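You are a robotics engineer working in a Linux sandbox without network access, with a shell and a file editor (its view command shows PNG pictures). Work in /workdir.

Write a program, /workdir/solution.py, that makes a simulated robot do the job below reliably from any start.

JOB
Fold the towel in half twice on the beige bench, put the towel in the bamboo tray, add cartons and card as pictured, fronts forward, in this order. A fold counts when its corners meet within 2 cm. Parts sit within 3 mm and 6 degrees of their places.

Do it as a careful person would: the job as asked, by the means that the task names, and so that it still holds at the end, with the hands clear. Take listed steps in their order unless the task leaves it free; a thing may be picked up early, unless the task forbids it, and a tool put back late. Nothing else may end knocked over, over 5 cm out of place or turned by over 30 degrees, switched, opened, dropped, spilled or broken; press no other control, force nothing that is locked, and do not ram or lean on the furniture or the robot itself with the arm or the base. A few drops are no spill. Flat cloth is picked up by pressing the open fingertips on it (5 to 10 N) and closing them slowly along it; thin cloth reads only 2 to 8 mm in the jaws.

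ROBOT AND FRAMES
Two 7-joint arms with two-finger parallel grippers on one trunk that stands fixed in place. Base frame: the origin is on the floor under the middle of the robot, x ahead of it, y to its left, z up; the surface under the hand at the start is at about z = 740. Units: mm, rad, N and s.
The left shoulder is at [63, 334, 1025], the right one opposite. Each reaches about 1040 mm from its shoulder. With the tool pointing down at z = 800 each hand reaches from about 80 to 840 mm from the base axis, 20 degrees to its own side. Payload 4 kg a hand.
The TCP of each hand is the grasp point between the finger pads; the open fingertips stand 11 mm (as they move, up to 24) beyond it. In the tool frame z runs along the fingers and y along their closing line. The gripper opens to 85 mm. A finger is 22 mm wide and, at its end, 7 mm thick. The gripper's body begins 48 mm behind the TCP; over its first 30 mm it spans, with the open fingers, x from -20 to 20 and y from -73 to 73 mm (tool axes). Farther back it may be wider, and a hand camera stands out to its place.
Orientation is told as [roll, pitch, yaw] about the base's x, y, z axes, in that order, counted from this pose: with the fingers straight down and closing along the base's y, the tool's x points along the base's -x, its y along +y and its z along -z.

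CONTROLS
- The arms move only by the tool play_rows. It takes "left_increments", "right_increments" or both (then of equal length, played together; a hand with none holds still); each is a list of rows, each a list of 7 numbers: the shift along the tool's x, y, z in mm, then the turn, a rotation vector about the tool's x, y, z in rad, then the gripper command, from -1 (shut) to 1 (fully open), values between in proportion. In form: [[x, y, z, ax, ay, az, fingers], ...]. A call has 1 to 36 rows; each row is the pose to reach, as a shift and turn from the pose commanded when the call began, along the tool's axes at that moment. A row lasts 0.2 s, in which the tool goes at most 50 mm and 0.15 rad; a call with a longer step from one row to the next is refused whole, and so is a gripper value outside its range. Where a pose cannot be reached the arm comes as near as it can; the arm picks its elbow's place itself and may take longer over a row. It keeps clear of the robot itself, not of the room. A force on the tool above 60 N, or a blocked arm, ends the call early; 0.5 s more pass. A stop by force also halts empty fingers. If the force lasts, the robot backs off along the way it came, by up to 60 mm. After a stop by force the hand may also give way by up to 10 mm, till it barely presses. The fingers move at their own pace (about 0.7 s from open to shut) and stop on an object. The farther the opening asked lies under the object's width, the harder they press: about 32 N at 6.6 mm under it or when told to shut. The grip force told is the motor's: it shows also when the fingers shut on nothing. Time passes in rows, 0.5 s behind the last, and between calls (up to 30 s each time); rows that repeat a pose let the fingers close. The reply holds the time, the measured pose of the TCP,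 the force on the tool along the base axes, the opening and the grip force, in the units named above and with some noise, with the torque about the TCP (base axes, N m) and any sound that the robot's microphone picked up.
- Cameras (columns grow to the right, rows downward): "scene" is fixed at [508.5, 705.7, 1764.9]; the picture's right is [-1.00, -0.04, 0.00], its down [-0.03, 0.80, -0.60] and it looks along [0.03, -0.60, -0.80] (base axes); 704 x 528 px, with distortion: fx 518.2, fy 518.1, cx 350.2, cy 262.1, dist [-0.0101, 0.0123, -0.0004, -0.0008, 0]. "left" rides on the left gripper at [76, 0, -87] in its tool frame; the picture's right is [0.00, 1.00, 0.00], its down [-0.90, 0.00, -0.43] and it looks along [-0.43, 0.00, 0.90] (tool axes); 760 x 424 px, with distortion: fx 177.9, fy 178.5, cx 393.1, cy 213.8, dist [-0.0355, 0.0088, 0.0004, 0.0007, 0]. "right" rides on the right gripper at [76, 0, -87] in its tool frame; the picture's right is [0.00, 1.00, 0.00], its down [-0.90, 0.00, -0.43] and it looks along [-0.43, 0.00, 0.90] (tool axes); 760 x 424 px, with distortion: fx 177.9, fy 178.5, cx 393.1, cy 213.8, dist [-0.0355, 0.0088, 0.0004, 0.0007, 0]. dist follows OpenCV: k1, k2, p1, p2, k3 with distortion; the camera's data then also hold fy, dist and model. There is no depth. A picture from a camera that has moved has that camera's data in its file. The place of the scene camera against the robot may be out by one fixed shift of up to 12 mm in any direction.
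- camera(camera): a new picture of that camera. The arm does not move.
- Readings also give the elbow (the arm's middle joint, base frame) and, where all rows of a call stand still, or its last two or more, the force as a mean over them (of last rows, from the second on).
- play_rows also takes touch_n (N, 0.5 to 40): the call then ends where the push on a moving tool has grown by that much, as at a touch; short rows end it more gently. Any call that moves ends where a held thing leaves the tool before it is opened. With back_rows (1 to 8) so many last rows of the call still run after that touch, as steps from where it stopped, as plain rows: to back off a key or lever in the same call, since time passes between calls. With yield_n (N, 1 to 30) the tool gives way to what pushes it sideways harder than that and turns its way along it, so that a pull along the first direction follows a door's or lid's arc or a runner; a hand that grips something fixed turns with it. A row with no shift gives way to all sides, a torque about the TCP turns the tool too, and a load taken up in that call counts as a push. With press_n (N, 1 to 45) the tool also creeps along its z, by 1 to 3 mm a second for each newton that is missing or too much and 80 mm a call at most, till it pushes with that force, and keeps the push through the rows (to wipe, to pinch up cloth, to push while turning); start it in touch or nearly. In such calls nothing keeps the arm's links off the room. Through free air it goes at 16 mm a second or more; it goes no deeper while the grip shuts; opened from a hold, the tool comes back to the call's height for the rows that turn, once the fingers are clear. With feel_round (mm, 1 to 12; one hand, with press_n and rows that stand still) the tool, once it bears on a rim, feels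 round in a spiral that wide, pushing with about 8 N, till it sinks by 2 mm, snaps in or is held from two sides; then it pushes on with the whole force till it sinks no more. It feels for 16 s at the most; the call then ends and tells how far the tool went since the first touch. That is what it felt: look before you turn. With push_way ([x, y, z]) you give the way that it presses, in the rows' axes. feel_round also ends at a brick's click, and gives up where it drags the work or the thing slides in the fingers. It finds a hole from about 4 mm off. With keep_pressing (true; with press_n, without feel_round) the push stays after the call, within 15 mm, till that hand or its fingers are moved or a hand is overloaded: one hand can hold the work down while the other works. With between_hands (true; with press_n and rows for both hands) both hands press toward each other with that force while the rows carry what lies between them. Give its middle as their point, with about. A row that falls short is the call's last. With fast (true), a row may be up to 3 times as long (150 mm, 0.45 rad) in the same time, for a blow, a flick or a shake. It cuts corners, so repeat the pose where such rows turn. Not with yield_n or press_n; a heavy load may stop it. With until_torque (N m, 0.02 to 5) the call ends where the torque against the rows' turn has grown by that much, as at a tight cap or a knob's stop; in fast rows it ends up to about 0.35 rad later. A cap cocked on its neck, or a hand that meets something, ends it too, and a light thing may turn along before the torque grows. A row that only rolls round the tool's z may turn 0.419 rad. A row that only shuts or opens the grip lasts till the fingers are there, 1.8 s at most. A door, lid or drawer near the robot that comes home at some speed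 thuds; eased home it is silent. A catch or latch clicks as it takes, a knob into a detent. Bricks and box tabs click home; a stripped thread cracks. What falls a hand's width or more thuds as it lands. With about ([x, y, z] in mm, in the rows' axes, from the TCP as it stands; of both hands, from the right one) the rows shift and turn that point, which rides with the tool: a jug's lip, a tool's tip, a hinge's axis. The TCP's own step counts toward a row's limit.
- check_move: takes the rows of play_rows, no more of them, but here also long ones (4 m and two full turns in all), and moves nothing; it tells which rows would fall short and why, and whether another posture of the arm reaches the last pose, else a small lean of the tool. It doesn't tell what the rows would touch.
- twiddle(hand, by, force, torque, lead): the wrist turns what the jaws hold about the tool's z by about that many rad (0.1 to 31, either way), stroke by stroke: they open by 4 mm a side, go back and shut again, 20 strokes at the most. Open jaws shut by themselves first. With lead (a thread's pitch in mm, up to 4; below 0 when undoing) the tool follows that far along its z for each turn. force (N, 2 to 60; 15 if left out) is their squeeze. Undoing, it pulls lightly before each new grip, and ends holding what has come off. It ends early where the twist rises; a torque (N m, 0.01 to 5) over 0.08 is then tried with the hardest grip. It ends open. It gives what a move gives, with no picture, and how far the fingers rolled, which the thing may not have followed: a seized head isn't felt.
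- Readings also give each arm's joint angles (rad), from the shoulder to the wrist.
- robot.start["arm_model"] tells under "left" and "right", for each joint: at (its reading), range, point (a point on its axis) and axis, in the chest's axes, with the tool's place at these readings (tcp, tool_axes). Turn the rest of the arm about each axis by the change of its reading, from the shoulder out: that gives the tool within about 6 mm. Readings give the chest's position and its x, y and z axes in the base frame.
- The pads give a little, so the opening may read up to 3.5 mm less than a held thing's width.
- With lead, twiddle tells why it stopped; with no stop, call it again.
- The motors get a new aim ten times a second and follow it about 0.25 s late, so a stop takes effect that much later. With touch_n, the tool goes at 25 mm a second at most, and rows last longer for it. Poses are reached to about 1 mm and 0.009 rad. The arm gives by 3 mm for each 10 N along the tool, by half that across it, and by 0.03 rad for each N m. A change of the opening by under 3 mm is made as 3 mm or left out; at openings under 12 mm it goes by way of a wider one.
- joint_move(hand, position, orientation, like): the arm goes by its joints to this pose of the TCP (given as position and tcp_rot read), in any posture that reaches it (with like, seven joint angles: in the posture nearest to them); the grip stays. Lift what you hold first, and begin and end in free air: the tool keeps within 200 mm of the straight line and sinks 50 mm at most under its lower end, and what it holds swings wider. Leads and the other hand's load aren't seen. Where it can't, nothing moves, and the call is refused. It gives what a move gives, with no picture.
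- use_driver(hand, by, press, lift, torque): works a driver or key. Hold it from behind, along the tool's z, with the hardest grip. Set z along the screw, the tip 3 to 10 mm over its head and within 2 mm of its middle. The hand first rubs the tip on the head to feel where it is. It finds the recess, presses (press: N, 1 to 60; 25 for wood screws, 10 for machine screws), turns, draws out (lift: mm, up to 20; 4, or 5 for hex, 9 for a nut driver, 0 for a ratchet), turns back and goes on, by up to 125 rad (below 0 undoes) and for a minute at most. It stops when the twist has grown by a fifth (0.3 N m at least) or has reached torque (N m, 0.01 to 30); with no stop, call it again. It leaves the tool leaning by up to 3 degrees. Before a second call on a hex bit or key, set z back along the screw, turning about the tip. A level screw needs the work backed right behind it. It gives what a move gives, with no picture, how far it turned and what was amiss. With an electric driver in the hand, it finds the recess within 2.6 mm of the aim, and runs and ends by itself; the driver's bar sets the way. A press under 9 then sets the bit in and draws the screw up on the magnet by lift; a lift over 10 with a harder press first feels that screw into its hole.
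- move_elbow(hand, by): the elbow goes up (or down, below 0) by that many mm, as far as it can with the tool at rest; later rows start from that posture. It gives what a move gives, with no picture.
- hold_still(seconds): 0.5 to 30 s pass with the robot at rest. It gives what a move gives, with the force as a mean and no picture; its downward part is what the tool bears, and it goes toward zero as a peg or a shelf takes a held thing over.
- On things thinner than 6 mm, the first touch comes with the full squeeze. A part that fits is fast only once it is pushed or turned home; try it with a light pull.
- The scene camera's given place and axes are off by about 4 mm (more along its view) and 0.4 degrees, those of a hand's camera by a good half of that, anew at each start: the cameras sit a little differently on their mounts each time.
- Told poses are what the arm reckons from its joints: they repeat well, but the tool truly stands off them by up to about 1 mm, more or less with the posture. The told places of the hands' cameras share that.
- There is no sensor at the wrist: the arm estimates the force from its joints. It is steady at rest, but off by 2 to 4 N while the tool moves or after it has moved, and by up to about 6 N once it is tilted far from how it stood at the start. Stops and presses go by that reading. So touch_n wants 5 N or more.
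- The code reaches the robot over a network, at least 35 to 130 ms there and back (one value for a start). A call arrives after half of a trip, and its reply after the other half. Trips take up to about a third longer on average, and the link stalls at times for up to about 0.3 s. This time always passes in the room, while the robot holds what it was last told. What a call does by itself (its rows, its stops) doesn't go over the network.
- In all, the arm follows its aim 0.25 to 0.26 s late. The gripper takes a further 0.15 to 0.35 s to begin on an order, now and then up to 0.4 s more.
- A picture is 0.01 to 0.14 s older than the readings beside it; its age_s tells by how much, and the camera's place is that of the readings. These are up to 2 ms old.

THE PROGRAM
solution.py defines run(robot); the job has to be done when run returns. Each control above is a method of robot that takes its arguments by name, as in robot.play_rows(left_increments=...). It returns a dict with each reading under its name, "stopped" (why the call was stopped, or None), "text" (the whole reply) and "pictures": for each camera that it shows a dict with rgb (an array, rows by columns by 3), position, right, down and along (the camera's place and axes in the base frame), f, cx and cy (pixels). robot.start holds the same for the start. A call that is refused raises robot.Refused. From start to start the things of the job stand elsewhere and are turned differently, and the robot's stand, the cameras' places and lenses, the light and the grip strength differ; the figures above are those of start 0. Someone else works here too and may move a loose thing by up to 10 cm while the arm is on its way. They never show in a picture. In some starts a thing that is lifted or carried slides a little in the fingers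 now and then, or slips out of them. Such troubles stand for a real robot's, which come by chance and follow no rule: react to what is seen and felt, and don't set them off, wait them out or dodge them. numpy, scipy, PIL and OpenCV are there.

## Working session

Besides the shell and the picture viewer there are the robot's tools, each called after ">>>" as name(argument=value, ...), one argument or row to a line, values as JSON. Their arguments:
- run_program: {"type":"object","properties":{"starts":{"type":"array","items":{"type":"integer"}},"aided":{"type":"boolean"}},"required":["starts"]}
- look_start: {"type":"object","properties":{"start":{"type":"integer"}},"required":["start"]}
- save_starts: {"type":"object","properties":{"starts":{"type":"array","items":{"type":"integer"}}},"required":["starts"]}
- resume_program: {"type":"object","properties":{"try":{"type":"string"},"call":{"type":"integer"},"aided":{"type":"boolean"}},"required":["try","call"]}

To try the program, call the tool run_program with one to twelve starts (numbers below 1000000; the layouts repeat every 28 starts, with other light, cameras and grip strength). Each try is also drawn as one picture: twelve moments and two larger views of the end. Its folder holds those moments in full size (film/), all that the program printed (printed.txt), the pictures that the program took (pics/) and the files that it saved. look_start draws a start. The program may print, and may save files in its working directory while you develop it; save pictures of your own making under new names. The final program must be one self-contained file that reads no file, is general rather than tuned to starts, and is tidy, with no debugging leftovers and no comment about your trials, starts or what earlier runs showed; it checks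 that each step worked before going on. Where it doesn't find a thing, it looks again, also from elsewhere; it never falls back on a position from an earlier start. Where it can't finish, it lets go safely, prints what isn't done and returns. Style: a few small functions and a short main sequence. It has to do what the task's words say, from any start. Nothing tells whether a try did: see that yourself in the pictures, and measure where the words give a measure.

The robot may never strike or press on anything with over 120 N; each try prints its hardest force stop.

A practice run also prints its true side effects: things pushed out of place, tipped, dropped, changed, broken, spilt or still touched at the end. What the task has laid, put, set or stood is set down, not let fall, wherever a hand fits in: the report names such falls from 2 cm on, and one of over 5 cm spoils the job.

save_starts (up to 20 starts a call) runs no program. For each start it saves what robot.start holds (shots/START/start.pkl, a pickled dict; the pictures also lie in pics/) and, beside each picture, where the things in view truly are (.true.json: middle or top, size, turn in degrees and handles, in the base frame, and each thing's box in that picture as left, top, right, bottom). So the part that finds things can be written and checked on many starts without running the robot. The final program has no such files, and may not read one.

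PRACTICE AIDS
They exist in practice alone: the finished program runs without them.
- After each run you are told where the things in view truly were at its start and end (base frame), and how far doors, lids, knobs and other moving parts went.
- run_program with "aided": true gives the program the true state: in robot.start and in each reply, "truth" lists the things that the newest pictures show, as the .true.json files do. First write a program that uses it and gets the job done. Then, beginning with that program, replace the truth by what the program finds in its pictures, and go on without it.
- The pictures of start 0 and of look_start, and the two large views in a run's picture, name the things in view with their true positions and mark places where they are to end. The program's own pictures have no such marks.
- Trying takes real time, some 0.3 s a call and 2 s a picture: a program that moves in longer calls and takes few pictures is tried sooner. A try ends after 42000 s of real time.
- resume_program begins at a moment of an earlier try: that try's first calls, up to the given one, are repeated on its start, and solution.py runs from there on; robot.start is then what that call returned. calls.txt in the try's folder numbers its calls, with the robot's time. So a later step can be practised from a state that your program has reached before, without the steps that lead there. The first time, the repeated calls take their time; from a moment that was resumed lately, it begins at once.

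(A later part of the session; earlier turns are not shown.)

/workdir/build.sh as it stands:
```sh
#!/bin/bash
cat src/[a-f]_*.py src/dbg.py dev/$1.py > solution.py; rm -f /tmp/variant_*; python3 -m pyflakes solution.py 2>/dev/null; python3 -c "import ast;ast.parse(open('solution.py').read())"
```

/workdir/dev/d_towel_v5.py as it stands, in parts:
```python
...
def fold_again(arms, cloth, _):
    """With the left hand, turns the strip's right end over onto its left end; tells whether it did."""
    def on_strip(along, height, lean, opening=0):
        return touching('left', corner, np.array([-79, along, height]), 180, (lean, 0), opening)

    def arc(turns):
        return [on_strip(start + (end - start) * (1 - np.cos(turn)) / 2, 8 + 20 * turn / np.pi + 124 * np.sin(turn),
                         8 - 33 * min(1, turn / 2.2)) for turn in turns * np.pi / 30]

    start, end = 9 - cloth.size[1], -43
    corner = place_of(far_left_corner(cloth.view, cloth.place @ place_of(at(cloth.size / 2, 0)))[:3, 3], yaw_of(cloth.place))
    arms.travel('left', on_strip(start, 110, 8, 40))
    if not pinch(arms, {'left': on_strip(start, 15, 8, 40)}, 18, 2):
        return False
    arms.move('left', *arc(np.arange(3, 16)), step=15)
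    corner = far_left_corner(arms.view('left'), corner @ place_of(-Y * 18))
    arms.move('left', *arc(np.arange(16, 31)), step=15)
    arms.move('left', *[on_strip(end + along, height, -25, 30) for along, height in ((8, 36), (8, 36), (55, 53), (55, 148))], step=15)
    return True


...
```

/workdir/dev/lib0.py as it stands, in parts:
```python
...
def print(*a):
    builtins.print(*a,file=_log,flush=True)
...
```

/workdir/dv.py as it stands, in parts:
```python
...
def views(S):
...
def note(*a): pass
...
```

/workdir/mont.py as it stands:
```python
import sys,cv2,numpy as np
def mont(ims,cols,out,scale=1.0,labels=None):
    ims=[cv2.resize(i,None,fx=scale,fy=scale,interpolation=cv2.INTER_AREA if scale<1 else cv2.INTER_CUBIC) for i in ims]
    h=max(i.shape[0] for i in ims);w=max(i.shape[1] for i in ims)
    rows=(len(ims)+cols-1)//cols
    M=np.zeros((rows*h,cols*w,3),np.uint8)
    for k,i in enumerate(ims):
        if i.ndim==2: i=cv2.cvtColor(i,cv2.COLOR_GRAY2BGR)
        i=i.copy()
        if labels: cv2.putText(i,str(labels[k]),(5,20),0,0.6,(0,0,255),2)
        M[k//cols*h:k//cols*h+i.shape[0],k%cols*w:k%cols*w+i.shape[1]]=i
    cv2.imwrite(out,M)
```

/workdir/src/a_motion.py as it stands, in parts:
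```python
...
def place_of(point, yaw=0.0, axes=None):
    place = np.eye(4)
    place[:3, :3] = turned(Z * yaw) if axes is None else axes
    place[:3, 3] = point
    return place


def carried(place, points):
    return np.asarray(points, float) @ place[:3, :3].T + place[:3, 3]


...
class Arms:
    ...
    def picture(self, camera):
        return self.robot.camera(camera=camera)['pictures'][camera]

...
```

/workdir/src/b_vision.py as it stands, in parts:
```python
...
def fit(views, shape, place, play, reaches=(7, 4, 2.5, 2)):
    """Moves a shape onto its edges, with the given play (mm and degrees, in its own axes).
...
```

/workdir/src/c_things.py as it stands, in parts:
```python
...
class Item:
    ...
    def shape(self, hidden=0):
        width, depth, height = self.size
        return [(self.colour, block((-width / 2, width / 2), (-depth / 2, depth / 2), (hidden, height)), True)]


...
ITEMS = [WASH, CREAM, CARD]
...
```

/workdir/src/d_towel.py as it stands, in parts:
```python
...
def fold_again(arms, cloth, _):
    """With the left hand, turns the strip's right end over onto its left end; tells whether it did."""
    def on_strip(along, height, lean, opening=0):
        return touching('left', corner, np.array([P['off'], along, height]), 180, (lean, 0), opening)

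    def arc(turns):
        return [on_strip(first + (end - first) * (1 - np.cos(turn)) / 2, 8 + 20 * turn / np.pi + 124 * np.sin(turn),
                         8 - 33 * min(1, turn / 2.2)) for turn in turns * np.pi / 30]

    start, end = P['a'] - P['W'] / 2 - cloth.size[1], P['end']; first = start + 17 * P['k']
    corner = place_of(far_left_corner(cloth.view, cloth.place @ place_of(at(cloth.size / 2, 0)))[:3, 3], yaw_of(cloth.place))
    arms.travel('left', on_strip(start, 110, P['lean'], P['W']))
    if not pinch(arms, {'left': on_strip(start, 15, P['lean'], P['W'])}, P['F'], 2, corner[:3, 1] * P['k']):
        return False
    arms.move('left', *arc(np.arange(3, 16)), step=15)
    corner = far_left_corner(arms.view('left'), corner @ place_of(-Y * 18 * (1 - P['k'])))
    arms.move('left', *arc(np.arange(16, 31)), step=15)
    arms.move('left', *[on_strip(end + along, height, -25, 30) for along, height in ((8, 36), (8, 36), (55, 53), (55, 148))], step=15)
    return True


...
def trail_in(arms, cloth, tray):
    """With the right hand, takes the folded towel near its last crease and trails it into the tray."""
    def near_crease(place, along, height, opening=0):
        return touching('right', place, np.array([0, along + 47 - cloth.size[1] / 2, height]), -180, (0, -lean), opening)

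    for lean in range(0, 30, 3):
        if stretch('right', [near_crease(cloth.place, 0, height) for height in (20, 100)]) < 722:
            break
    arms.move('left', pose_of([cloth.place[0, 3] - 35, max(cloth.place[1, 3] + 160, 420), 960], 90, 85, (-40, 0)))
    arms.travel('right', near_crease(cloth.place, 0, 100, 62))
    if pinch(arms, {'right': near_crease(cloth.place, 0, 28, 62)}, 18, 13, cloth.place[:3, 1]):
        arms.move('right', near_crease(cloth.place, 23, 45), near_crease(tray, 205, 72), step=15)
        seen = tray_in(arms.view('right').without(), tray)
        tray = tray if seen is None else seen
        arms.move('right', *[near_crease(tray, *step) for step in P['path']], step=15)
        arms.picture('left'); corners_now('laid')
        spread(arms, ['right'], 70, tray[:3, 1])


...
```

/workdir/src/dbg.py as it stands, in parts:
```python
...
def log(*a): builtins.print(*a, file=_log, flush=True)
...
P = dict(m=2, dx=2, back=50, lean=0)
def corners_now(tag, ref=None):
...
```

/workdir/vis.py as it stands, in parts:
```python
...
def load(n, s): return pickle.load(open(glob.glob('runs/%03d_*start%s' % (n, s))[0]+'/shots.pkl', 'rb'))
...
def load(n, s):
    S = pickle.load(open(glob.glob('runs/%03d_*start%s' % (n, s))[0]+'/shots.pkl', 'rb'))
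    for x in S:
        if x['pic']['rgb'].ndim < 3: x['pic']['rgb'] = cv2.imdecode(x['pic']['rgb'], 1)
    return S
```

```bash
cd /workdir; cat src/e_items.py src/f_main.py
```

```text
# ---------------------------------------------------------------- the cartons and the card

CARRY = 790.0
NUDGES = [(0, 0), (0, 2), (0, -2), (1, 0), (-1, 0), (-5, 0), (0, 0), (0, 3.5), (0, -3.5), (1, 2), (-1, -2), (1, -2), (-1, 2)]
LOOKOUTS = [(480, -330, 1040), (600, -400, 980), (400, -420, 980), (600, -220, 980), (400, -130, 1020)]


def lookout(arms, point, yaw=-90.0, back=0.0):
    """The right hand's view with the tool at the point, or that far behind it as seen from the camera."""
    pose = tool_pose('right', place_of(point + back * heading(yaw), axes=axes_of(pose_of(point, yaw, 85))), 85)
    arms.travel('right', within_reach('right', pose, 715))
    return arms.view('right')


def find_tray(arms, guess=None):
    """The tray's place, and the view from right above it."""
    lookouts = [np.array(spot, float) for spot in LOOKOUTS]
    for _ in range(8):
        view = lookout(arms, lookouts[0] if guess is None else carried(guess, [20, -60, 230]))
        tray = tray_in(view.without(), guess)
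        if tray is not None and guess is not None and np.linalg.norm(tray[:3, 3] - guess[:3, 3]) < 40:
            return tray, view
        lookouts, guess = lookouts[1:] + lookouts[:1], tray
    raise Trouble('the tray was not found')


def examine(arms, item, place):
    """Looks closely at an item; returns its place, turned so that its front is its -y, or None."""
    turns = (0, 90, 180, 270) if item is WASH else (0, 180)
    facing = nearest_turn(yaw_of(place) + 90, -90, 180) if item is CARD else -90
    scores = np.zeros(len(turns))
    for yaw in (facing, facing - 180, facing):
        view = lookout(arms, at(place[:3, 3], 940 if item is WASH else CLEAR), yaw, -75 if item is CARD else 50)
        overlap, seen = next(iter(sightings(view, item)), (0, None))
        if overlap < 0.5:
            return None
        seen = standing([view], item, seen)[0]
        seen = place_of(seen[:3, 3], nearest_turn(yaw_of(seen), yaw_of(place), turns[1]))
        scores = scores * (np.linalg.norm(seen[:3, 3] - place[:3, 3]) < 8) + front_scores(view, item, seen, turns)
        place = seen
        if np.diff(np.sort(scores))[-1] > 0.07:
            return place @ place_of([0, 0, 0], turns[np.argmax(scores)])
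    return None


def find_item(arms, item, view):
    """The item's place, from what the view and, if need be, further views suggest."""
    for spot in LOOKOUTS:
        for overlap, guess in sightings(view, item)[:2]:
            place = examine(arms, item, guess) if overlap > 0.35 else None
            if place is not None:
                return place
        view = lookout(arms, np.array(spot, float))
    raise Trouble('the %s was not found standing' % item.name)


def holding(item, place, grasp, opening, rise=0.0):
    """The right hand's pose with the item at the place, raised by so much; `grasp` is the item's place in the tool."""
    return changed(tool_pose('right', place @ np.linalg.inv(grasp), opening), by=Z * rise)


def choose_grasp(item, places):
    """From above by front and back, leaning only as much as the arm's reach asks."""
    def grasp(lean):
        return np.linalg.inv(place_of(Z * (item.size[2] - item.hold), axes=turned(Y * lean) @ FINGERS_DOWN))

    def cost(lean):
        return max(stretch('right', [holding(item, place, grasp(lean), 0, 45) for place in places]), 720) + abs(lean) / 20

    return grasp(min(range(-15, 16), key=cost))


def pick(arms, item, place, grasp):
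    """Grips the item gently; returns its place in the tool."""
    depth = item.size[1]
    arms.travel('right', holding(item, place, grasp, 85, item.hold + 30))
    view = arms.view('right')
    seen, share = fit([view], item.shape(item.rest[1]), place, (0.5 if item is CARD else 3, 3, 0.3, 0, 0, 2))
    if share < 0.45 or np.linalg.norm(seen[:3, 3] - place[:3, 3]) > 5:
        raise Trouble('the %s is no longer where it was' % item.name)
    arms.move('right', holding(item, seen, grasp, depth + 20, item.hold + 30))
    if arms.feel('right', holding(item, seen, grasp, depth + 20)):
        raise Trouble('the fingers met something at the %s' % item.name)
    arms.grip('right', max(depth - 4, 0))
    if not is_held(arms, item):
        raise Trouble('the %s is not between the fingers' % item.name)
    held = np.linalg.inv(tool_place(arms.pose('right'))) @ seen
    return place_of([held[0, 3], 0, held[2, 3]], axes=grasp[:3, :3])


def is_held(arms, item):
    depth = item.size[1]
    return arms.opening['right'] < depth and abs(arms.width('right') - depth) < min(depth / 2, 2.5)


def way_round(start, goal, obstacles):
    """The corner of the shortest way with one corner that keeps off the (point, radius) obstacles, or None."""
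    def free(a, b):
        line = np.linspace(a, b, 30)
        return all(np.linalg.norm(line - point, axis=1).min() >= min(radius, np.linalg.norm(start - point) - 1)
                   for point, radius in obstacles)

    corners = [np.array([x, y]) for x in np.arange(max(start[0], goal[0]), min(start[0], goal[0]) - 250, -20)
               for y in np.linspace(start[1], goal[1], 9)]
    corners.sort(key=lambda corner: np.linalg.norm(corner - start) + np.linalg.norm(corner - goal))
    return next((corner for corner in corners if free(start, corner) and free(corner, goal)), None)


def carry(arms, item, grasp, goal, others):
    """Lifts the held item and takes it to above the goal, round the other items or else over them."""
    now = arms.pose('right')
    start = (tool_place(now) @ grasp)[:3, 3]
    for foot in (CARRY, 822, 847, 897):
        corner = way_round(start[:2], goal[:2, 3], [(place[:2, 3], item.radius + other.radius + 12)
                                                    for other, place in others if place[2, 3] + other.size[2] + 10 > foot])
        if corner is not None:
            break
    lifted, over = changed(now, by=Z * (foot - start[2])), holding(item, goal, grasp, now[6], foot - goal[2, 3])
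    arms.move('right', lifted, step=15)
    arms.move('right', np.array([*corner, *(lifted + over)[2:] / 2]), over, step=25)


def seen_in_hand(arms, view, item, grasp):
    """The item's place in the tool, as it may have slid; the camera sees the card edge on, and cannot tell."""
    if not is_held(arms, item):
        raise Trouble('the %s has slipped out' % item.name)
    if item is CARD:
        return grasp
    tool = tool_place(arms.pose('right'))
    seen, share = max((fit([view], item.shape(), tool @ place_of(Z * slide) @ grasp, (4, 0.7, 4, 0.2, 1.5, 0.3))
                       for slide in range(-8, 25, 4)), key=lambda each: each[1])
    if share < 0.4:
        raise Trouble('the %s is not seen in the fingers' % item.name)
    return np.linalg.inv(tool) @ seen


def aim(arms, item, grasp, tray, seat):
    """Holds the item over a seat of the tray, by what the camera sees of both; returns grasp and tray as seen."""
    for _ in range(4):
        view = arms.view('right')
        held = seen_in_hand(arms, view, item, grasp)
        place = tool_place(arms.pose('right')) @ held
        tray = tray_in(view.without(carried(place, item.shape()[0][1])), tray)
        if tray is None:
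            raise Trouble('the tray is no longer where it was')
        if np.linalg.norm((np.linalg.inv(tray @ seat) @ place)[:2, 3]) < 0.6:
            break
        arms.move('right', holding(item, tray @ seat, held, arms.opening['right'], CARRY - BENCH - TRAY_FLOOR), step=15)
    return held, tray


def insert(arms, item, grasp, tray):
    """Lowers the held item till it stands on the floor of its seat; returns the tray's place.

    It is in once its foot has sunk well under the rim, or under the highest point at which it was stopped."""
    rim = BENCH + TRAY_FLOOR + item.sunk
    for nudge in NUDGES:
        seat = place_of([*nudge, 0]) @ item.seat
        held, tray = aim(arms, item, grasp, tray, seat)
        above = arms.pose('right')
        arms.feel('right', holding(item, tray @ seat, held, above[6], -8))
        foot = (tool_place(arms.pose('right')) @ seen_in_hand(arms, arms.view('right'), item, grasp))[2, 3]
        note('foot', foot)
        if foot < rim - 6:
            return tray
        rim = max(rim, foot)
        arms.move('right', above, step=15)
    raise Trouble('the %s does not go into its seat' % item.name)


def let_go(arms, item):
    arms.grip('right', item.size[1] + 20)
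    arms.move('right', changed(arms.pose('right'), by=Z * (item.hold + 35)), step=20)


def is_seated(view, item, tray):
    seat = tray @ item.seat
    seen, share = fit([view], item.shape(item.sunk), seat, (4, 4, 2, 0, 0, 4))
    return share > 0.5 and np.linalg.norm(seen[:3, 3] - seat[:3, 3]) < 4


def find_rough(view, item):
    overlap, place = next(iter(sightings(view, item)), (0, None))
    return place if overlap > 0.3 else None


def add_item(arms, item, tray):
    """Stands one item in its seat; returns the tray's place."""
    why = 'the %s does not stay in its seat' % item.name
    for attempt in range(7):
        tray, view = find_tray(arms, tray)
        if attempt and is_seated(view, item, tray):
            return tray
        place = find_item(arms, item, view)
        others = [(other, tray @ other.seat if ITEMS.index(other) < ITEMS.index(item) else find_rough(view, other))
                  for other in ITEMS if other is not item]
        others = [(other, where) for other, where in others if where is not None]
        grasp = choose_grasp(item, [place, tray @ item.seat])
        try:
            grasp = pick(arms, item, place, grasp)
            carry(arms, item, grasp, tray @ item.seat, others)
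            tray = insert(arms, item, grasp, tray)
        except Trouble as trouble:
            why = trouble
            if is_held(arms, item):
                carry(arms, item, grasp, place, others)
                arms.feel('right', holding(item, place, grasp, arms.opening['right'], -4))
        let_go(arms, item)
    raise Trouble(why)


# ---------------------------------------------------------------- the job

def clear_hands(arms):
    """Opens the fingers where they are, then lifts the hands and parks them."""
    for hand in SIDE:
        arms.play({hand: [changed(arms.pose(hand), opening=max(arms.opening[hand], min(arms.width(hand) + 25, 85)))]})
        arms.play({hand: [changed(arms.pose(hand), z=max(arms.pose(hand)[2], 960)), PARKED[hand]]})


def run(robot):
    arms = Arms(robot)
    to_do = ['fold the towel twice', 'put the towel in the tray'] + ['add the ' + item.name for item in ITEMS]
    try:
        arms.move('left', PARKED['left'])
        tray = find_tray(arms)[0]
        cloth = fold_towel(arms, tray)
        to_do.pop(0)
        tray = stow_towel(arms, cloth, tray)
        to_do.pop(0)
        for item in ITEMS:
            tray = add_item(arms, item, tray)
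            to_do.pop(0)
    except Trouble as trouble:
        print('Not done: %s (%s).' % ('; '.join(to_do), trouble))
    clear_hands(arms)
```

```bash
cd /workdir; cat src/dbg.py; cat dev/full.py; cat dev/tw.py; cat g.sh logs.sh; cat tw.py; cat dv.py
```

```text
# ---- development overlay
import traceback, os, pickle, time, builtins
np.set_printoptions(precision=1, suppress=True, linewidth=220)
_log = open('log.txt', 'w'); _shots = []
def log(*a): builtins.print(*a, file=_log, flush=True)
def variant(n):
    for k in range(n):
        try:
            os.close(os.open('/tmp/variant_%d' % k, os.O_CREAT | os.O_EXCL)); return k
        except FileExistsError: pass
    return 0
def thing(T, name, key='centre'):
    T = T['truth'] if isinstance(T, dict) and 'truth' in T else T
    T = T.get('things', []) if isinstance(T, dict) else (T or [])
    return next((t for t in T if t['name'] == name and key in t), None)
_play, _TAG, TRUTH = Arms.play, [''], {}
def note_truth(r):
    T = r.get('truth'); T = T.get('things', []) if isinstance(T, dict) else (T or [])
    for t in T: TRUTH[t['name'] + ('' if 'centre' in t else ' top')] = t
def _dplay(self, paths, step=45.0, **o):
    r = _play(self, paths, step, **o); L = self.reading; note_truth(L)
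    extra = [l[:200] for l in L['text'].split('\n') if not l.startswith(('left_', 'right_', 'chest', 'clock')) and 'joints allow' not in l]
    log('  [%.0f]' % L['clock'], ' | '.join('%s %s e=%s F=%s w=%s ff=%s q7=%.1f q3=%.1f' % (h[0], np.round(self.pose(h)[:6]).astype(int).tolist(), np.round((self.pose(h) - paths[h][-1])[:6], 1).tolist(), L[h + '_ft_force'], L[h + '_gripper_width'], L[h + '_finger_force'], L[h + '_joint angles'][6], L[h + '_joint angles'][2]) for h in paths).replace(', ', ','), list(o), r or '', 'NOTE %s' % extra if extra else '')
    return r
def _dpicture(self, camera, tag=None):
    import sys
    r = self.robot.camera(camera=camera); note_truth(r); pic = r['pictures'][camera]
    tag = tag or sys._getframe(1).f_code.co_name + ':' + sys._getframe(2).f_code.co_name
    log('  pic', len(_shots), camera, tag)
    _shots.append(dict(tag=tag, cam=camera, pic=pic, truth=r.get('truth'), pose={h: self.pose(h) for h in SIDE}, width={h: self.width(h) for h in SIDE}))
    return pic
Arms.play, Arms.picture = _dplay, _dpicture
def save():
    out = []
    for s in _shots:
        s = dict(s); s['pic'] = dict(s['pic']); s['pic']['rgb'] = cv2.imencode('.png', s['pic']['rgb'])[1]; out.append(s)
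    pickle.dump(out, open('shots.pkl', 'wb'))
def note(*a): log('#', *a)
def traced(*names):
    def fmt(v):
        if isinstance(v, np.ndarray) and v.shape == (4, 4): return '<%.1f,%.1f,%.1f|%.1f>' % (*v[:3, 3], yaw_of(v))
        if isinstance(v, Item): return v.colour
        if isinstance(v, Cloth): return fmt(v.place) + str(np.round(v.size).tolist()).replace(', ', ',')
        if isinstance(v, (tuple, list)): return '(' + ','.join(fmt(k) for k in v[:6]) + ')'
        if isinstance(v, (View, Arms)): return ''
        if isinstance(v, (float, np.floating)): return '%.2f' % v
        if isinstance(v, np.ndarray): return str(np.round(v, 2).tolist()).replace(', ', ',')[:200]
        return str(v)[:200]
    for n in names:
        def wrap(f, n=n):
            def g(*a, **k):
                try: r = f(*a, **k)
                except Trouble as t: log('!', n, str(t)[:150]); raise
                log('>', n, *[fmt(x) for x in a if isinstance(x, (Item, str))], '=', fmt(r)); return r
            return g
        if n in globals(): globals()[n] = wrap(globals()[n])
P = dict(m=2, dx=2, back=50, lean=0)
def corners_now(tag, ref=None):
    T = TRUTH.get('towel')
    if not T or 'own_corners' not in T: log('GAP', tag, 'unknown'); return None
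    O = np.array(T['own_corners'], float)
    if tag == 'fold1':
        log('GAP1 top-bottom right', (O[2] - O[1]).astype(int).tolist(), 'left', (O[3] - O[0]).astype(int).tolist(), 'at', O[0].astype(int).tolist(), 'top', T['top_z'])
    else:
        log('GAP', tag, '%.0f' % max(np.linalg.norm(p[:2] - q[:2]) for p in O for q in O), 'rel', (O - [*O[0, :2], 740]).astype(int).tolist(), 'top', T['top_z'])
    return O

NAMES = {'blue': 'large wash carton', 'pink': 'small cream carton', 'yellow': 'price card'}
def true_rel(item):
    t, T = TRUTH.get(NAMES[item.colour]), TRUTH.get('bamboo tray')
    if not t or not T: return 'unknown'
    tray = place_of(np.array(T['centre'], float), T['yaw'] + 90) @ place_of([-21, 0, -15])
    return '%s yaw %s tilt %s' % (np.round(carried(np.linalg.inv(tray), t['centre']) - item.seat[:3, 3] - Z * item.size[2] / 2).astype(int).tolist(), t['yaw'], t.get('tilt'))
def after(name, f):
    g = globals()[name]
    def h(*a, **k):
        r = g(*a, **k); f(r, *a, **k); return r
    globals()[name] = h
def standard():
    traced('pinch', 'find_towel', 'far_left_corner', 'lies_in', 'slide_towel', 'find_tray', 'examine', 'pick', 'aim', 'insert', 'is_seated', 'way_round', 'carry', 'add_item', 'fold_towel', 'stow_towel', 'find_item')
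    after('find_towel', lambda r, a, p, folds: folds and corners_now('fold%d' % folds))
    after('lies_in', lambda r, *a: corners_now('tray'))
    after('aim', lambda r, a, item, *k: log('AIM', item.colour, true_rel(item)))
    after('is_seated', lambda r, v, item, t: log('SEAT', item.colour, r, true_rel(item)))
    after('examine', lambda r, a, item, p: log('  true', TRUTH.get(NAMES[item.colour], {}).get('centre'), TRUTH.get(NAMES[item.colour], {}).get('yaw')))
def guarded(f, robot):
    log('variant', variant(12))
    try: f(robot)
    except Exception: log('! CRASH', traceback.format_exc()); print('CRASH')
    finally: save()
standard()
_run = run
def run(robot): guarded(_run, robot)
def trun(robot, variants):
    V = variant(12); log('variant', V); a = Arms(robot)
    P.update(a=29, W=40, F=18, lean=8, k=1, end=-44, off=-79, path=[(125, 72), (85, 30), (16, 21)]); P.update(variants[V % len(variants)]); log('# par', V % len(variants))
    try:
        a.move('left', PARKED['left'])
        tray = find_tray(a)[0]
        tray = stow_towel(a, fold_towel(a, tray), tray)
        log('MID', (np.array(TRUTH['towel']['centre']) - tray[:3, 3]).round())
    except Trouble as t: print('NOT DONE', t); log('! NOT DONE', t)
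    except Exception: log('! CRASH', traceback.format_exc())
    finally: save()
standard()
#!/bin/bash
./logs.sh 'GAP|^!|Error|# par|# foot|AIM|SEAT|left the tool|> (pinch|lies_in) = False' $1 | sed -E "s/^  \[([0-9]*)\].*left the tool.*/SLIP@@\1/; s/top-bottom //; s/ at \[[^]]*\]//; s/, /,/g; s/rel \[\[0,0,[0-9]*\],//; s/\]\] top [0-9.]*/]/; s/ top [0-9.]*//; s/# foot ([0-9]*).*/f\1/; s/GAP ?//; s/\.0\b//g; s/ yaw -90//; s/ tilt 0//; s/AIM (.)[a-z]* /\1/; s/SEAT [a-z]* True /OK/; s/(right|left) \[/[/g; s/@@/_/; s/== runs\/[0-9]*_start([0-9]*).*/@\1/" | cut -c1-140 | tr '\n' ' ' | tr '@' '\n'; echo
#!/bin/bash
# logs of the last run_program call; optional grep pattern
n=${2:-$(ls -d runs/* | tail -1 | sed 's/runs\/\([0-9]*\)_.*/\1/')}
for d in $(grep -H '^variant' runs/${n}_*/log.txt | sort -t' ' -k2n | cut -d: -f1); do echo "== $d"; grep -E "${1:-.}" $d; done
import sys,glob,re,numpy as np,ast
rows={}
for n in sys.argv[1:]:
  for f in sorted(glob.glob('runs/%s_*/log.txt'%n)):
    L=open(f).read().split('\n'); g=lambda p:[l for l in L if l.startswith(p)]
    k=(n,g('# par')[0][6:] if g('# par') else '')
    rel=lambda l:np.array(ast.literal_eval(l.split('rel ')[1].split(' top')[0]))[1:]
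    if not g('GAP fold2'): print(f,g('!')[:1]); continue
    A=rel(g('GAP fold2')[0]); B=rel(g('GAP tray')[-1]) if g('GAP tray') else A*0
    r1=g('GAP1')[-1].split('right ')[1].split(' left')[0].replace(' ','')
    rows.setdefault(k,[]).append((f.split('start')[1].split('/')[0],r1,A,B,g('GAP fold2')[0].split()[2],(g('GAP tray') or ['. . -'])[-1].split()[2],len(g('> pinch = False')),(g('MID') or [''])[0][4:],g('!')[:1] or (g('GAP laid') and 'laid '+','.join(map(str,(rel(g('GAP laid')[-1])-A)[:,1])))))
j=lambda v:','.join(map(str,v))
for k in sorted(rows):
    print('variant',k)
    for s,r1,A,B,g1,g2,nf,mid,err in rows[k]:
        print(' %4s %-10s y %-10s x %-9s z%d | dy %-10s dx %-10s | %s %s %s %s %s'%(s,r1,j(A[:,1]),j(A[:,0]),A[0,2],j((B-A)[:,1]),j((B-A)[:,0]),g1,g2,'F'*nf,mid.replace('.',''),err or ''))
    A=np.array([r[2] for r in rows[k]]);D=np.array([r[3]-r[2] for r in rows[k]])
    for nm,E in(('fold',A),('move',D)): print('   ',nm,'y',E[:,:,1].mean(0).round(1),'sd',E[:,:,1].std(0).round(1),'x',E[:,:,0].mean(0).round(1),'sd',E[:,:,0].std(0).round(1))
import glob as _g
exec(''.join(open(f).read() for f in sorted(_g.glob('src/[a-f]_*.py'))))
from vis import load, th
from mont import mont
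np.set_printoptions(precision=2,suppress=True,linewidth=200)
def views(S):
    M={};G={}
    for x in S:
        h=x['cam']
        if h=='scene': x['v']=View(x['pic']); continue
        if h not in M and x['width'][h]>84: M.update(camera_mount(h,x['pic'],x['pose'][h]))
        if h not in G: G.update(white_balance(h,View(x['pic'],x['pose'][h])))
        x['v']=View(x['pic'],x['pose'][h],M.get(h),x['width'][h],G.get(h,1))
    return M
def note(*a): pass
def draw(v,shape,pl,crop=None,sc=3,reach=2.5):
    uv=np.vstack([v.pixels(carried(pl,p[1])) for p in shape])
    x0,y0=np.maximum(uv.min(0)-12,0).astype(int); x1,y1=(uv.max(0)+12).astype(int)
    if crop: x0,y0,x1,y1=crop
    im=cv2.resize(np.nan_to_num(v.rgb[y0:y1,x0:x1,::-1]).astype('u1'),None,fx=sc,fy=sc,interpolation=cv2.INTER_CUBIC).copy()
    for part in shape:
        m,n,aim,st,_=edge_marks(v,part,pl,reach); uv=v.pixels(carried(pl,m))
        for q,w,k in zip(uv,aim,st):
            cv2.circle(im,tuple(((q-[x0,y0]+.5)*sc).astype(int)),1,(0,0,255),-1)
            if k>0: cv2.circle(im,tuple(((w-[x0,y0]+.5)*sc).astype(int)),1,(0,255,0),-1)
    return im
```

```bash
cd /workdir; cp src/d_towel.py dev/d_towel_v6.py; python3 - <<'E'
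import re
s=open('src/d_towel.py').read()
s=s.replace("np.array([P['off'], along, height])","np.array([-83, along, height])")
s=s.replace("""    start, end = P['a'] - P['W'] / 2 - cloth.size[1], P['end']; first = start + 17 * P['k']
""","""    start, first, end = 9 - cloth.size[1], 26 - cloth.size[1], -42
""")
s=s.replace("on_strip(start, 110, P['lean'], P['W'])","on_strip(start, 110, 8, 40)")
s=s.replace("on_strip(start, 15, P['lean'], P['W'])}, P['F'], 2, corner[:3, 1] * P['k'])","on_strip(start, 15, 8, 40)}, 18, 2, corner[:3, 1])")
s=s.replace("corner @ place_of(-Y * 18 * (1 - P['k']))","corner")
s=s.replace("for step in P['path']]","for step in ((125, 72), (85, 30), (16, 21))]")
s=s.replace("        arms.picture('left'); corners_now('laid')\n","")
open('src/d_towel.py','w').write(s)
s=open('src/e_items.py').read()
s=s.replace("        note('foot', foot)\n","")
open('src/e_items.py','w').write(s)
E
grep -n "P\[" src/*.py; grep -n "is_seated" -A3 src/e_items.py | head; grep -l "SEAT yellow False" runs/*/log.txt
```

```text
177:def is_seated(view, item, tray):
178-    seat = tray @ item.seat
179-    seen, share = fit([view], item.shape(item.sunk), seat, (4, 4, 2, 0, 0, 4))
180-    return share > 0.5 and np.linalg.norm(seen[:3, 3] - seat[:3, 3]) < 4
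--
193:        if attempt and is_seated(view, item, tray):
194-            return tray
195-        place = find_item(arms, item, view)
196-        others = [(other, tray @ other.seat if ITEMS.index(other) < ITEMS.index(item) else find_rough(view, other))
runs/027_start37/log.txt
runs/027_start55/log.txt
```

View /workdir/start0/pics/000_scene.png

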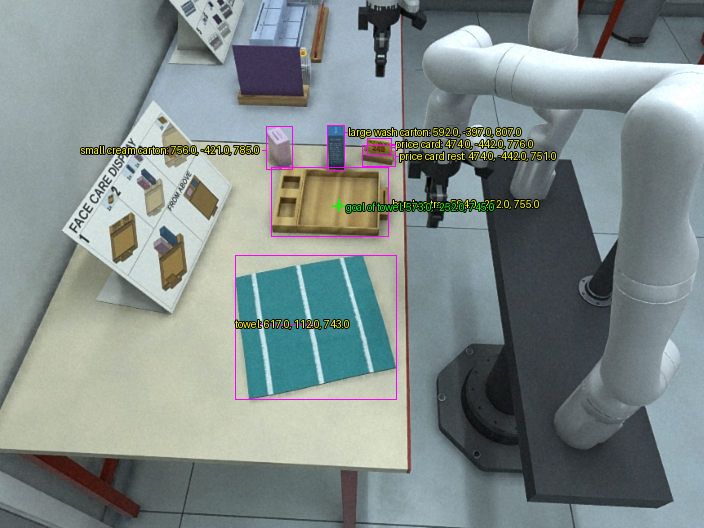

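```bash
cd /workdir; for s in 37 55; do echo == $s; grep -E "SEAT|is_seated|pic .*find_tray|^!|> (insert|pick|examine|find_item|add_item)" runs/027_start$s/log.txt | tail -22; done; cat vis.py | head -40
```

```text
== 37
SEAT blue True [0, 1, 0] yaw -90.0 tilt 0
> add_item blue = <423.1,-301.0,740.1|-0.1>
> examine pink = <513.4,-484.6,740.0|-134.0>
> find_item pink = <513.4,-484.6,740.0|-134.0>
> pick pink = <0.2,0.0,83.8|180.0>
> insert pink = <422.6,-301.3,739.2|-0.1>
> is_seated pink = True
SEAT pink True [-1, 2, 1] yaw -90.0 tilt 0
> add_item pink = <423.0,-300.9,739.5|0.1>
> examine yellow = <328.5,-453.6,744.9|-164.4>
> find_item yellow = <328.5,-453.6,744.9|-164.4>
> pick yellow = <-0.6,0.0,51.5|180.0>
> insert yellow = <422.4,-302.0,741.5|-0.0>
> is_seated yellow = False
SEAT yellow False [1, 1, 1] yaw -90.0 tilt 3
> examine yellow = <309.7,-300.2,745.0|-89.8>
> find_item yellow = <309.7,-300.2,745.0|-89.8>
> pick yellow = <0.7,0.0,52.3|180.0>
> insert yellow = <424.9,-300.9,741.6|0.2>
> is_seated yellow = True
SEAT yellow True [0, -2, 1] yaw -90.0 tilt 0
> add_item yellow = <424.9,-300.5,741.3|0.2>
== 55
SEAT blue True [1, 1, 0] yaw -89.0 tilt 0
> add_item blue = <423.9,-100.7,739.7|0.2>
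> examine pink = <638.9,-285.3,739.8|172.4>
> find_item pink = <638.9,-285.3,739.8|172.4>
> pick pink = <0.0,0.0,83.8|180.0>
> insert pink = <423.9,-101.4,738.7|0.1>
> is_seated pink = True
SEAT pink True [2, 2, 1] yaw -90.0 tilt 0
> add_item pink = <423.1,-100.6,739.2|0.2>
> examine yellow = <391.8,-260.9,744.9|-165.7>
> find_item yellow = <391.8,-260.9,744.9|-165.7>
> pick yellow = <0.5,0.0,52.3|180.0>
> insert yellow = <423.1,-101.1,742.0|0.1>
> is_seated yellow = False
SEAT yellow False [2, -1, 1] yaw -90.0 tilt 3
> examine yellow = <311.2,-100.8,745.0|-89.9>
> find_item yellow = <311.2,-100.8,745.0|-89.9>
> pick yellow = <0.0,0.0,52.3|180.0>
> insert yellow = <426.1,-101.8,741.9|0.2>
> is_seated yellow = True
SEAT yellow True [0, 0, 1] yaw -90.0 tilt 0
> add_item yellow = <426.5,-101.1,739.5|0.3>
import numpy as np, cv2, pickle, glob
def project(P, pic):
    P = np.asarray(P, float); d = P - np.array(pic['position'])
    z = d @ np.array(pic['along']); x = d @ np.array(pic['right']) / z; y = d @ np.array(pic['down']) / z
    k1,k2,p1,p2,k3 = pic['dist']; r2 = x*x+y*y; k = 1+r2*(k1+r2*(k2+r2*k3))
    return np.stack([pic['f']*(x*k+2*p1*x*y+p2*(r2+2*x*x))+pic['cx'], pic['fy']*(y*k+p1*(r2+2*y*y)+2*p2*x*y)+pic['cy']], -1), z
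def ortho(pic, c, z, hw, hh, res=1.0, yaw=0):
    # picture up = +x, left = +y
    a = np.arange(hh, -hh, -res); b = np.arange(hw, -hw, -res); A, B = np.meshgrid(a, b, indexing='ij')
    cs, sn = np.cos(np.radians(yaw)), np.sin(np.radians(yaw))
    P = np.stack([c[0]+A*cs-B*sn, c[1]+A*sn+B*cs, np.full_like(A, z)], -1)
    uv, zz = project(P, pic); uv[zz < 1] = -10
    return cv2.remap(pic['rgb'], uv[..., 0].astype('f4'), uv[..., 1].astype('f4'), cv2.INTER_CUBIC)
def load(n, s): return pickle.load(open(glob.glob('runs/%03d_*start%s' % (n, s))[0]+'/shots.pkl', 'rb'))
def th(T, name, key='centre'):
    T = T['things'] if isinstance(T, dict) else T
    return next((t for t in T if t['name'] == name and key in t), None)
def load(n, s):
    S = pickle.load(open(glob.glob('runs/%03d_*start%s' % (n, s))[0]+'/shots.pkl', 'rb'))
    for x in S:
        if x['pic']['rgb'].ndim < 3: x['pic']['rgb'] = cv2.imdecode(x['pic']['rgb'], 1)
    return S
```

```bash
cd /workdir; cat > t_seat.py <<'E'
from dv import *
import glob,re
NM={'blue':'large wash carton','pink':'small cream carton','yellow':'price card'}
for d in sorted(glob.glob('runs/027_start*')):
    s=d.split('start')[1]; S=load(27,s); views(S)
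    L=open(d+'/log.txt').read().split('\n')
    last=None
    out=[]
    for l in L:
        m=re.match(r'  pic (\d+) ',l)
        if m: last=int(m.group(1))
        if l.startswith('> find_tray'): tr=[float(k) for k in re.findall(r'-?\d+\.\d+',l)[:4]]
        if l.startswith('SEAT'):
            col=l.split()[1]; item=[i for i in ITEMS if i.colour==col][0]
            tray=place_of(np.array(tr[:3]),tr[3]); seat=tray@item.seat; v=S[last]['v']
            res=[]
            for play in ((4,4,2,0,0,4),(4,1.5,2,3,0,4)):
                seen,share=fit([v],item.shape(item.sunk),seat,play)
                mid=Z*item.size[2]/2
                res.append('%.2f %.1f %s'%(share,np.linalg.norm(carried(seen,mid)-carried(seat,mid)),np.round(Rotation.from_matrix((np.linalg.inv(seat)@seen)[:3,:3]).as_rotvec(degrees=True))))
            print(s,l[5:50],'|',' | '.join(res))
E
python3 t_seat.py
```

```text
28 blue True [0, 1, 0] yaw -90.0 tilt 0 | 0.81 1.2 [-0.  0. -0.] | 0.93 0.6 [-1.  0. -1.]
28 pink True [0, 2, 1] yaw -90.0 tilt 0 | 0.82 2.0 [-0. -0. -0.] | 0.99 1.3 [-2. -0.  0.]
28 yellow True [0, 0, 1] yaw -90.0 tilt 0 | 0.97 3.7 [-0.  0. -1.] | 0.85 2.9 [-2.  0. -0.]
30 blue True [-1, 1, 0] yaw -90.0 tilt 0 | 0.92 0.7 [-0.  0. -1.] | 0.96 0.6 [-1.  0. -1.]
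30 pink True [0, 1, 1] yaw -89.0 tilt 0 | 0.79 1.7 [-0. -0.  1.] | 1.00 1.0 [-2. -0.  1.]
30 yellow True [0, 0, 1] yaw -90.0 tilt 0 | 1.00 3.5 [-0.  0. -0.] | 0.99 2.7 [-1.  0. -0.]
33 blue True [0, 0, 0] yaw -90.0 tilt 0 | 0.79 0.8 [-0.  0. -1.] | 0.88 0.7 [-1.  0. -1.]
33 pink True [0, 1, 1] yaw -90.0 tilt 0 | 1.00 2.9 [-0. -0. -0.] | 0.98 1.2 [-1. -0.  0.]
33 yellow True [0, -1, 1] yaw -90.0 tilt 1 | 0.75 3.0 [-0.  0. -0.] | 0.75 2.4 [-1.  0. -0.]
34 blue True [0, 1, 0] yaw -90.0 tilt 0 | 0.85 0.9 [-0.  0. -1.] | 0.96 0.9 [-1.  0. -1.]
34 pink True [-1, 2, 1] yaw -90.0 tilt 0 | 0.99 1.7 [-0. -0. -0.] | 0.99 0.5 [-1. -0.  0.]
34 yellow True [-1, 1, 1] yaw -90.0 tilt 1 | 0.94 2.2 [-0.  0. -0.] | 0.94 2.1 [ 0.  0. -0.]
37 blue True [0, 1, 0] yaw -90.0 tilt 0 | 0.84 0.6 [-0.  0. -1.] | 0.89 0.6 [-1.  0. -1.]
37 pink True [-1, 2, 1] yaw -90.0 tilt 0 | 0.95 2.5 [-0. -0. -0.] | 0.99 1.7 [-2. -0.  0.]
37 yellow False [1, 1, 1] yaw -90.0 tilt 3 | 0.72 5.3 [-0.  0. -0.] | 0.79 3.4 [-4.  0.  0.]
37 yellow True [0, -2, 1] yaw -90.0 tilt 0 | 0.81 3.3 [-0.  0. -0.] | 0.78 2.7 [-1. -0. -0.]
39 blue True [0, 2, 0] yaw -90.0 tilt 0 | 0.86 1.2 [-0.  0. -0.] | 0.96 1.2 [-1.  0. -1.]
39 pink True [-1, 2, 1] yaw -90.0 tilt 0 | 1.00 2.7 [-0. -0.  0.] | 1.00 1.0 [-1. -0.  0.]
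39 yellow True [0, 0, 1] yaw -90.0 tilt 0 | 0.97 3.2 [-0.  0. -0.] | 0.82 2.0 [-1.  0. -0.]
42 blue True [0, 1, 0] yaw -90.0 tilt 0 | 0.77 1.3 [-0.  0. -0.] | 0.87 0.8 [-1.  0. -0.]
42 pink True [-1, 2, 1] yaw -90.0 tilt 0 | 1.00 1.8 [-0. -0. -0.] | 1.00 1.0 [-1. -0. -0.]
42 yellow True [0, 0, 1] yaw -90.0 tilt 0 | 1.00 3.2 [-0.  0. -0.] | 0.84 1.6 [-2.  0. -0.]
49 blue True [-1, 1, 0] yaw -90.0 tilt 0 | 0.77 0.7 [-0.  0. -1.] | 0.91 0.6 [-1.  0. -1.]
49 pink True [-1, 2, 1] yaw -90.0 tilt 0 | 0.99 1.9 [-0. -0. -0.] | 0.98 0.9 [-2. -0.  0.]
49 yellow True [0, 1, 1] yaw -90.0 tilt 1 | 0.99 3.5 [-0. -0. -0.] | 0.85 2.5 [-2.  0. -0.]
50 blue True [0, 1, 0] yaw -90.0 tilt 0 | 0.84 1.7 [-0.  0. -1.] | 0.95 1.5 [-1.  0. -1.]
50 pink True [-1, 1, 1] yaw -90.0 tilt 0 | 0.94 2.1 [-0. -0.  0.] | 0.99 1.3 [-2. -0.  0.]
50 yellow True [1, -1, 1] yaw -90.0 tilt 1 | 0.82 3.6 [-0.  0. -1.] | 0.78 1.8 [-3. -0.  0.]
53 blue True [-1, 1, 0] yaw -90.0 tilt 0 | 0.91 0.5 [-0.  0. -1.] | 0.97 0.5 [-1.  0. -1.]
53 pink True [-1, 2, 1] yaw -90.0 tilt 0 | 0.95 2.2 [-0. -0.  0.] | 1.00 1.3 [-2. -0.  0.]
53 yellow True [1, 0, 1] yaw -90.0 tilt 0 | 0.85 3.0 [-0.  0. -0.] | 0.79 1.9 [-2.  0. -0.]
54 blue True [0, 1, 0] yaw -90.0 tilt 0 | 0.85 1.2 [-0.  0. -0.] | 0.96 0.9 [-1.  0. -0.]
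54 pink True [0, 1, 1] yaw -90.0 tilt 0 | 0.79 2.5 [-0. -0. -1.] | 0.99 1.9 [-2. -0. -0.]
54 yellow True [0, 1, 1] yaw -90.0 tilt 0 | 0.81 2.6 [-0.  0. -0.] | 0.81 2.4 [-1.  0. -0.]
55 blue True [1, 1, 0] yaw -89.0 tilt 0 | 0.84 1.7 [-0.  0. -0.] | 0.87 0.9 [-1.  0. -0.]
55 pink True [2, 2, 1] yaw -90.0 tilt 0 | 0.69 2.9 [-0. -0. -0.] | 0.92 1.2 [-4. -0.  0.]
55 yellow False [2, -1, 1] yaw -90.0 tilt 3 | 0.66 4.1 [-0.  0. -0.] | 0.78 2.6 [-3.  0. -0.]
55 yellow True [0, 0, 1] yaw -90.0 tilt 0 | 0.96 2.8 [-0.  0.  0.] | 0.84 1.5 [-1.  0.  0.]
```

```bash
cd /workdir; python3 - <<'E'
s=open('src/e_items.py').read()
s=s.replace("""    seat = tray @ item.seat
    seen, share = fit([view], item.shape(item.sunk), seat, (4, 4, 2, 0, 0, 4))
    return share > 0.5 and np.linalg.norm(seen[:3, 3] - seat[:3, 3]) < 4
""","""    seat, middle = tray @ item.seat, Z * item.size[2] / 2
    seen, share = fit([view], item.shape(item.sunk), seat, (4, 1.5, 2, 3, 0, 4))
    return share > 0.5 and np.linalg.norm(carried(seen, middle) - carried(seat, middle)) < 5
""")
open('src/e_items.py','w').write(s)
E
./build.sh full
```

```text
(no output)
```

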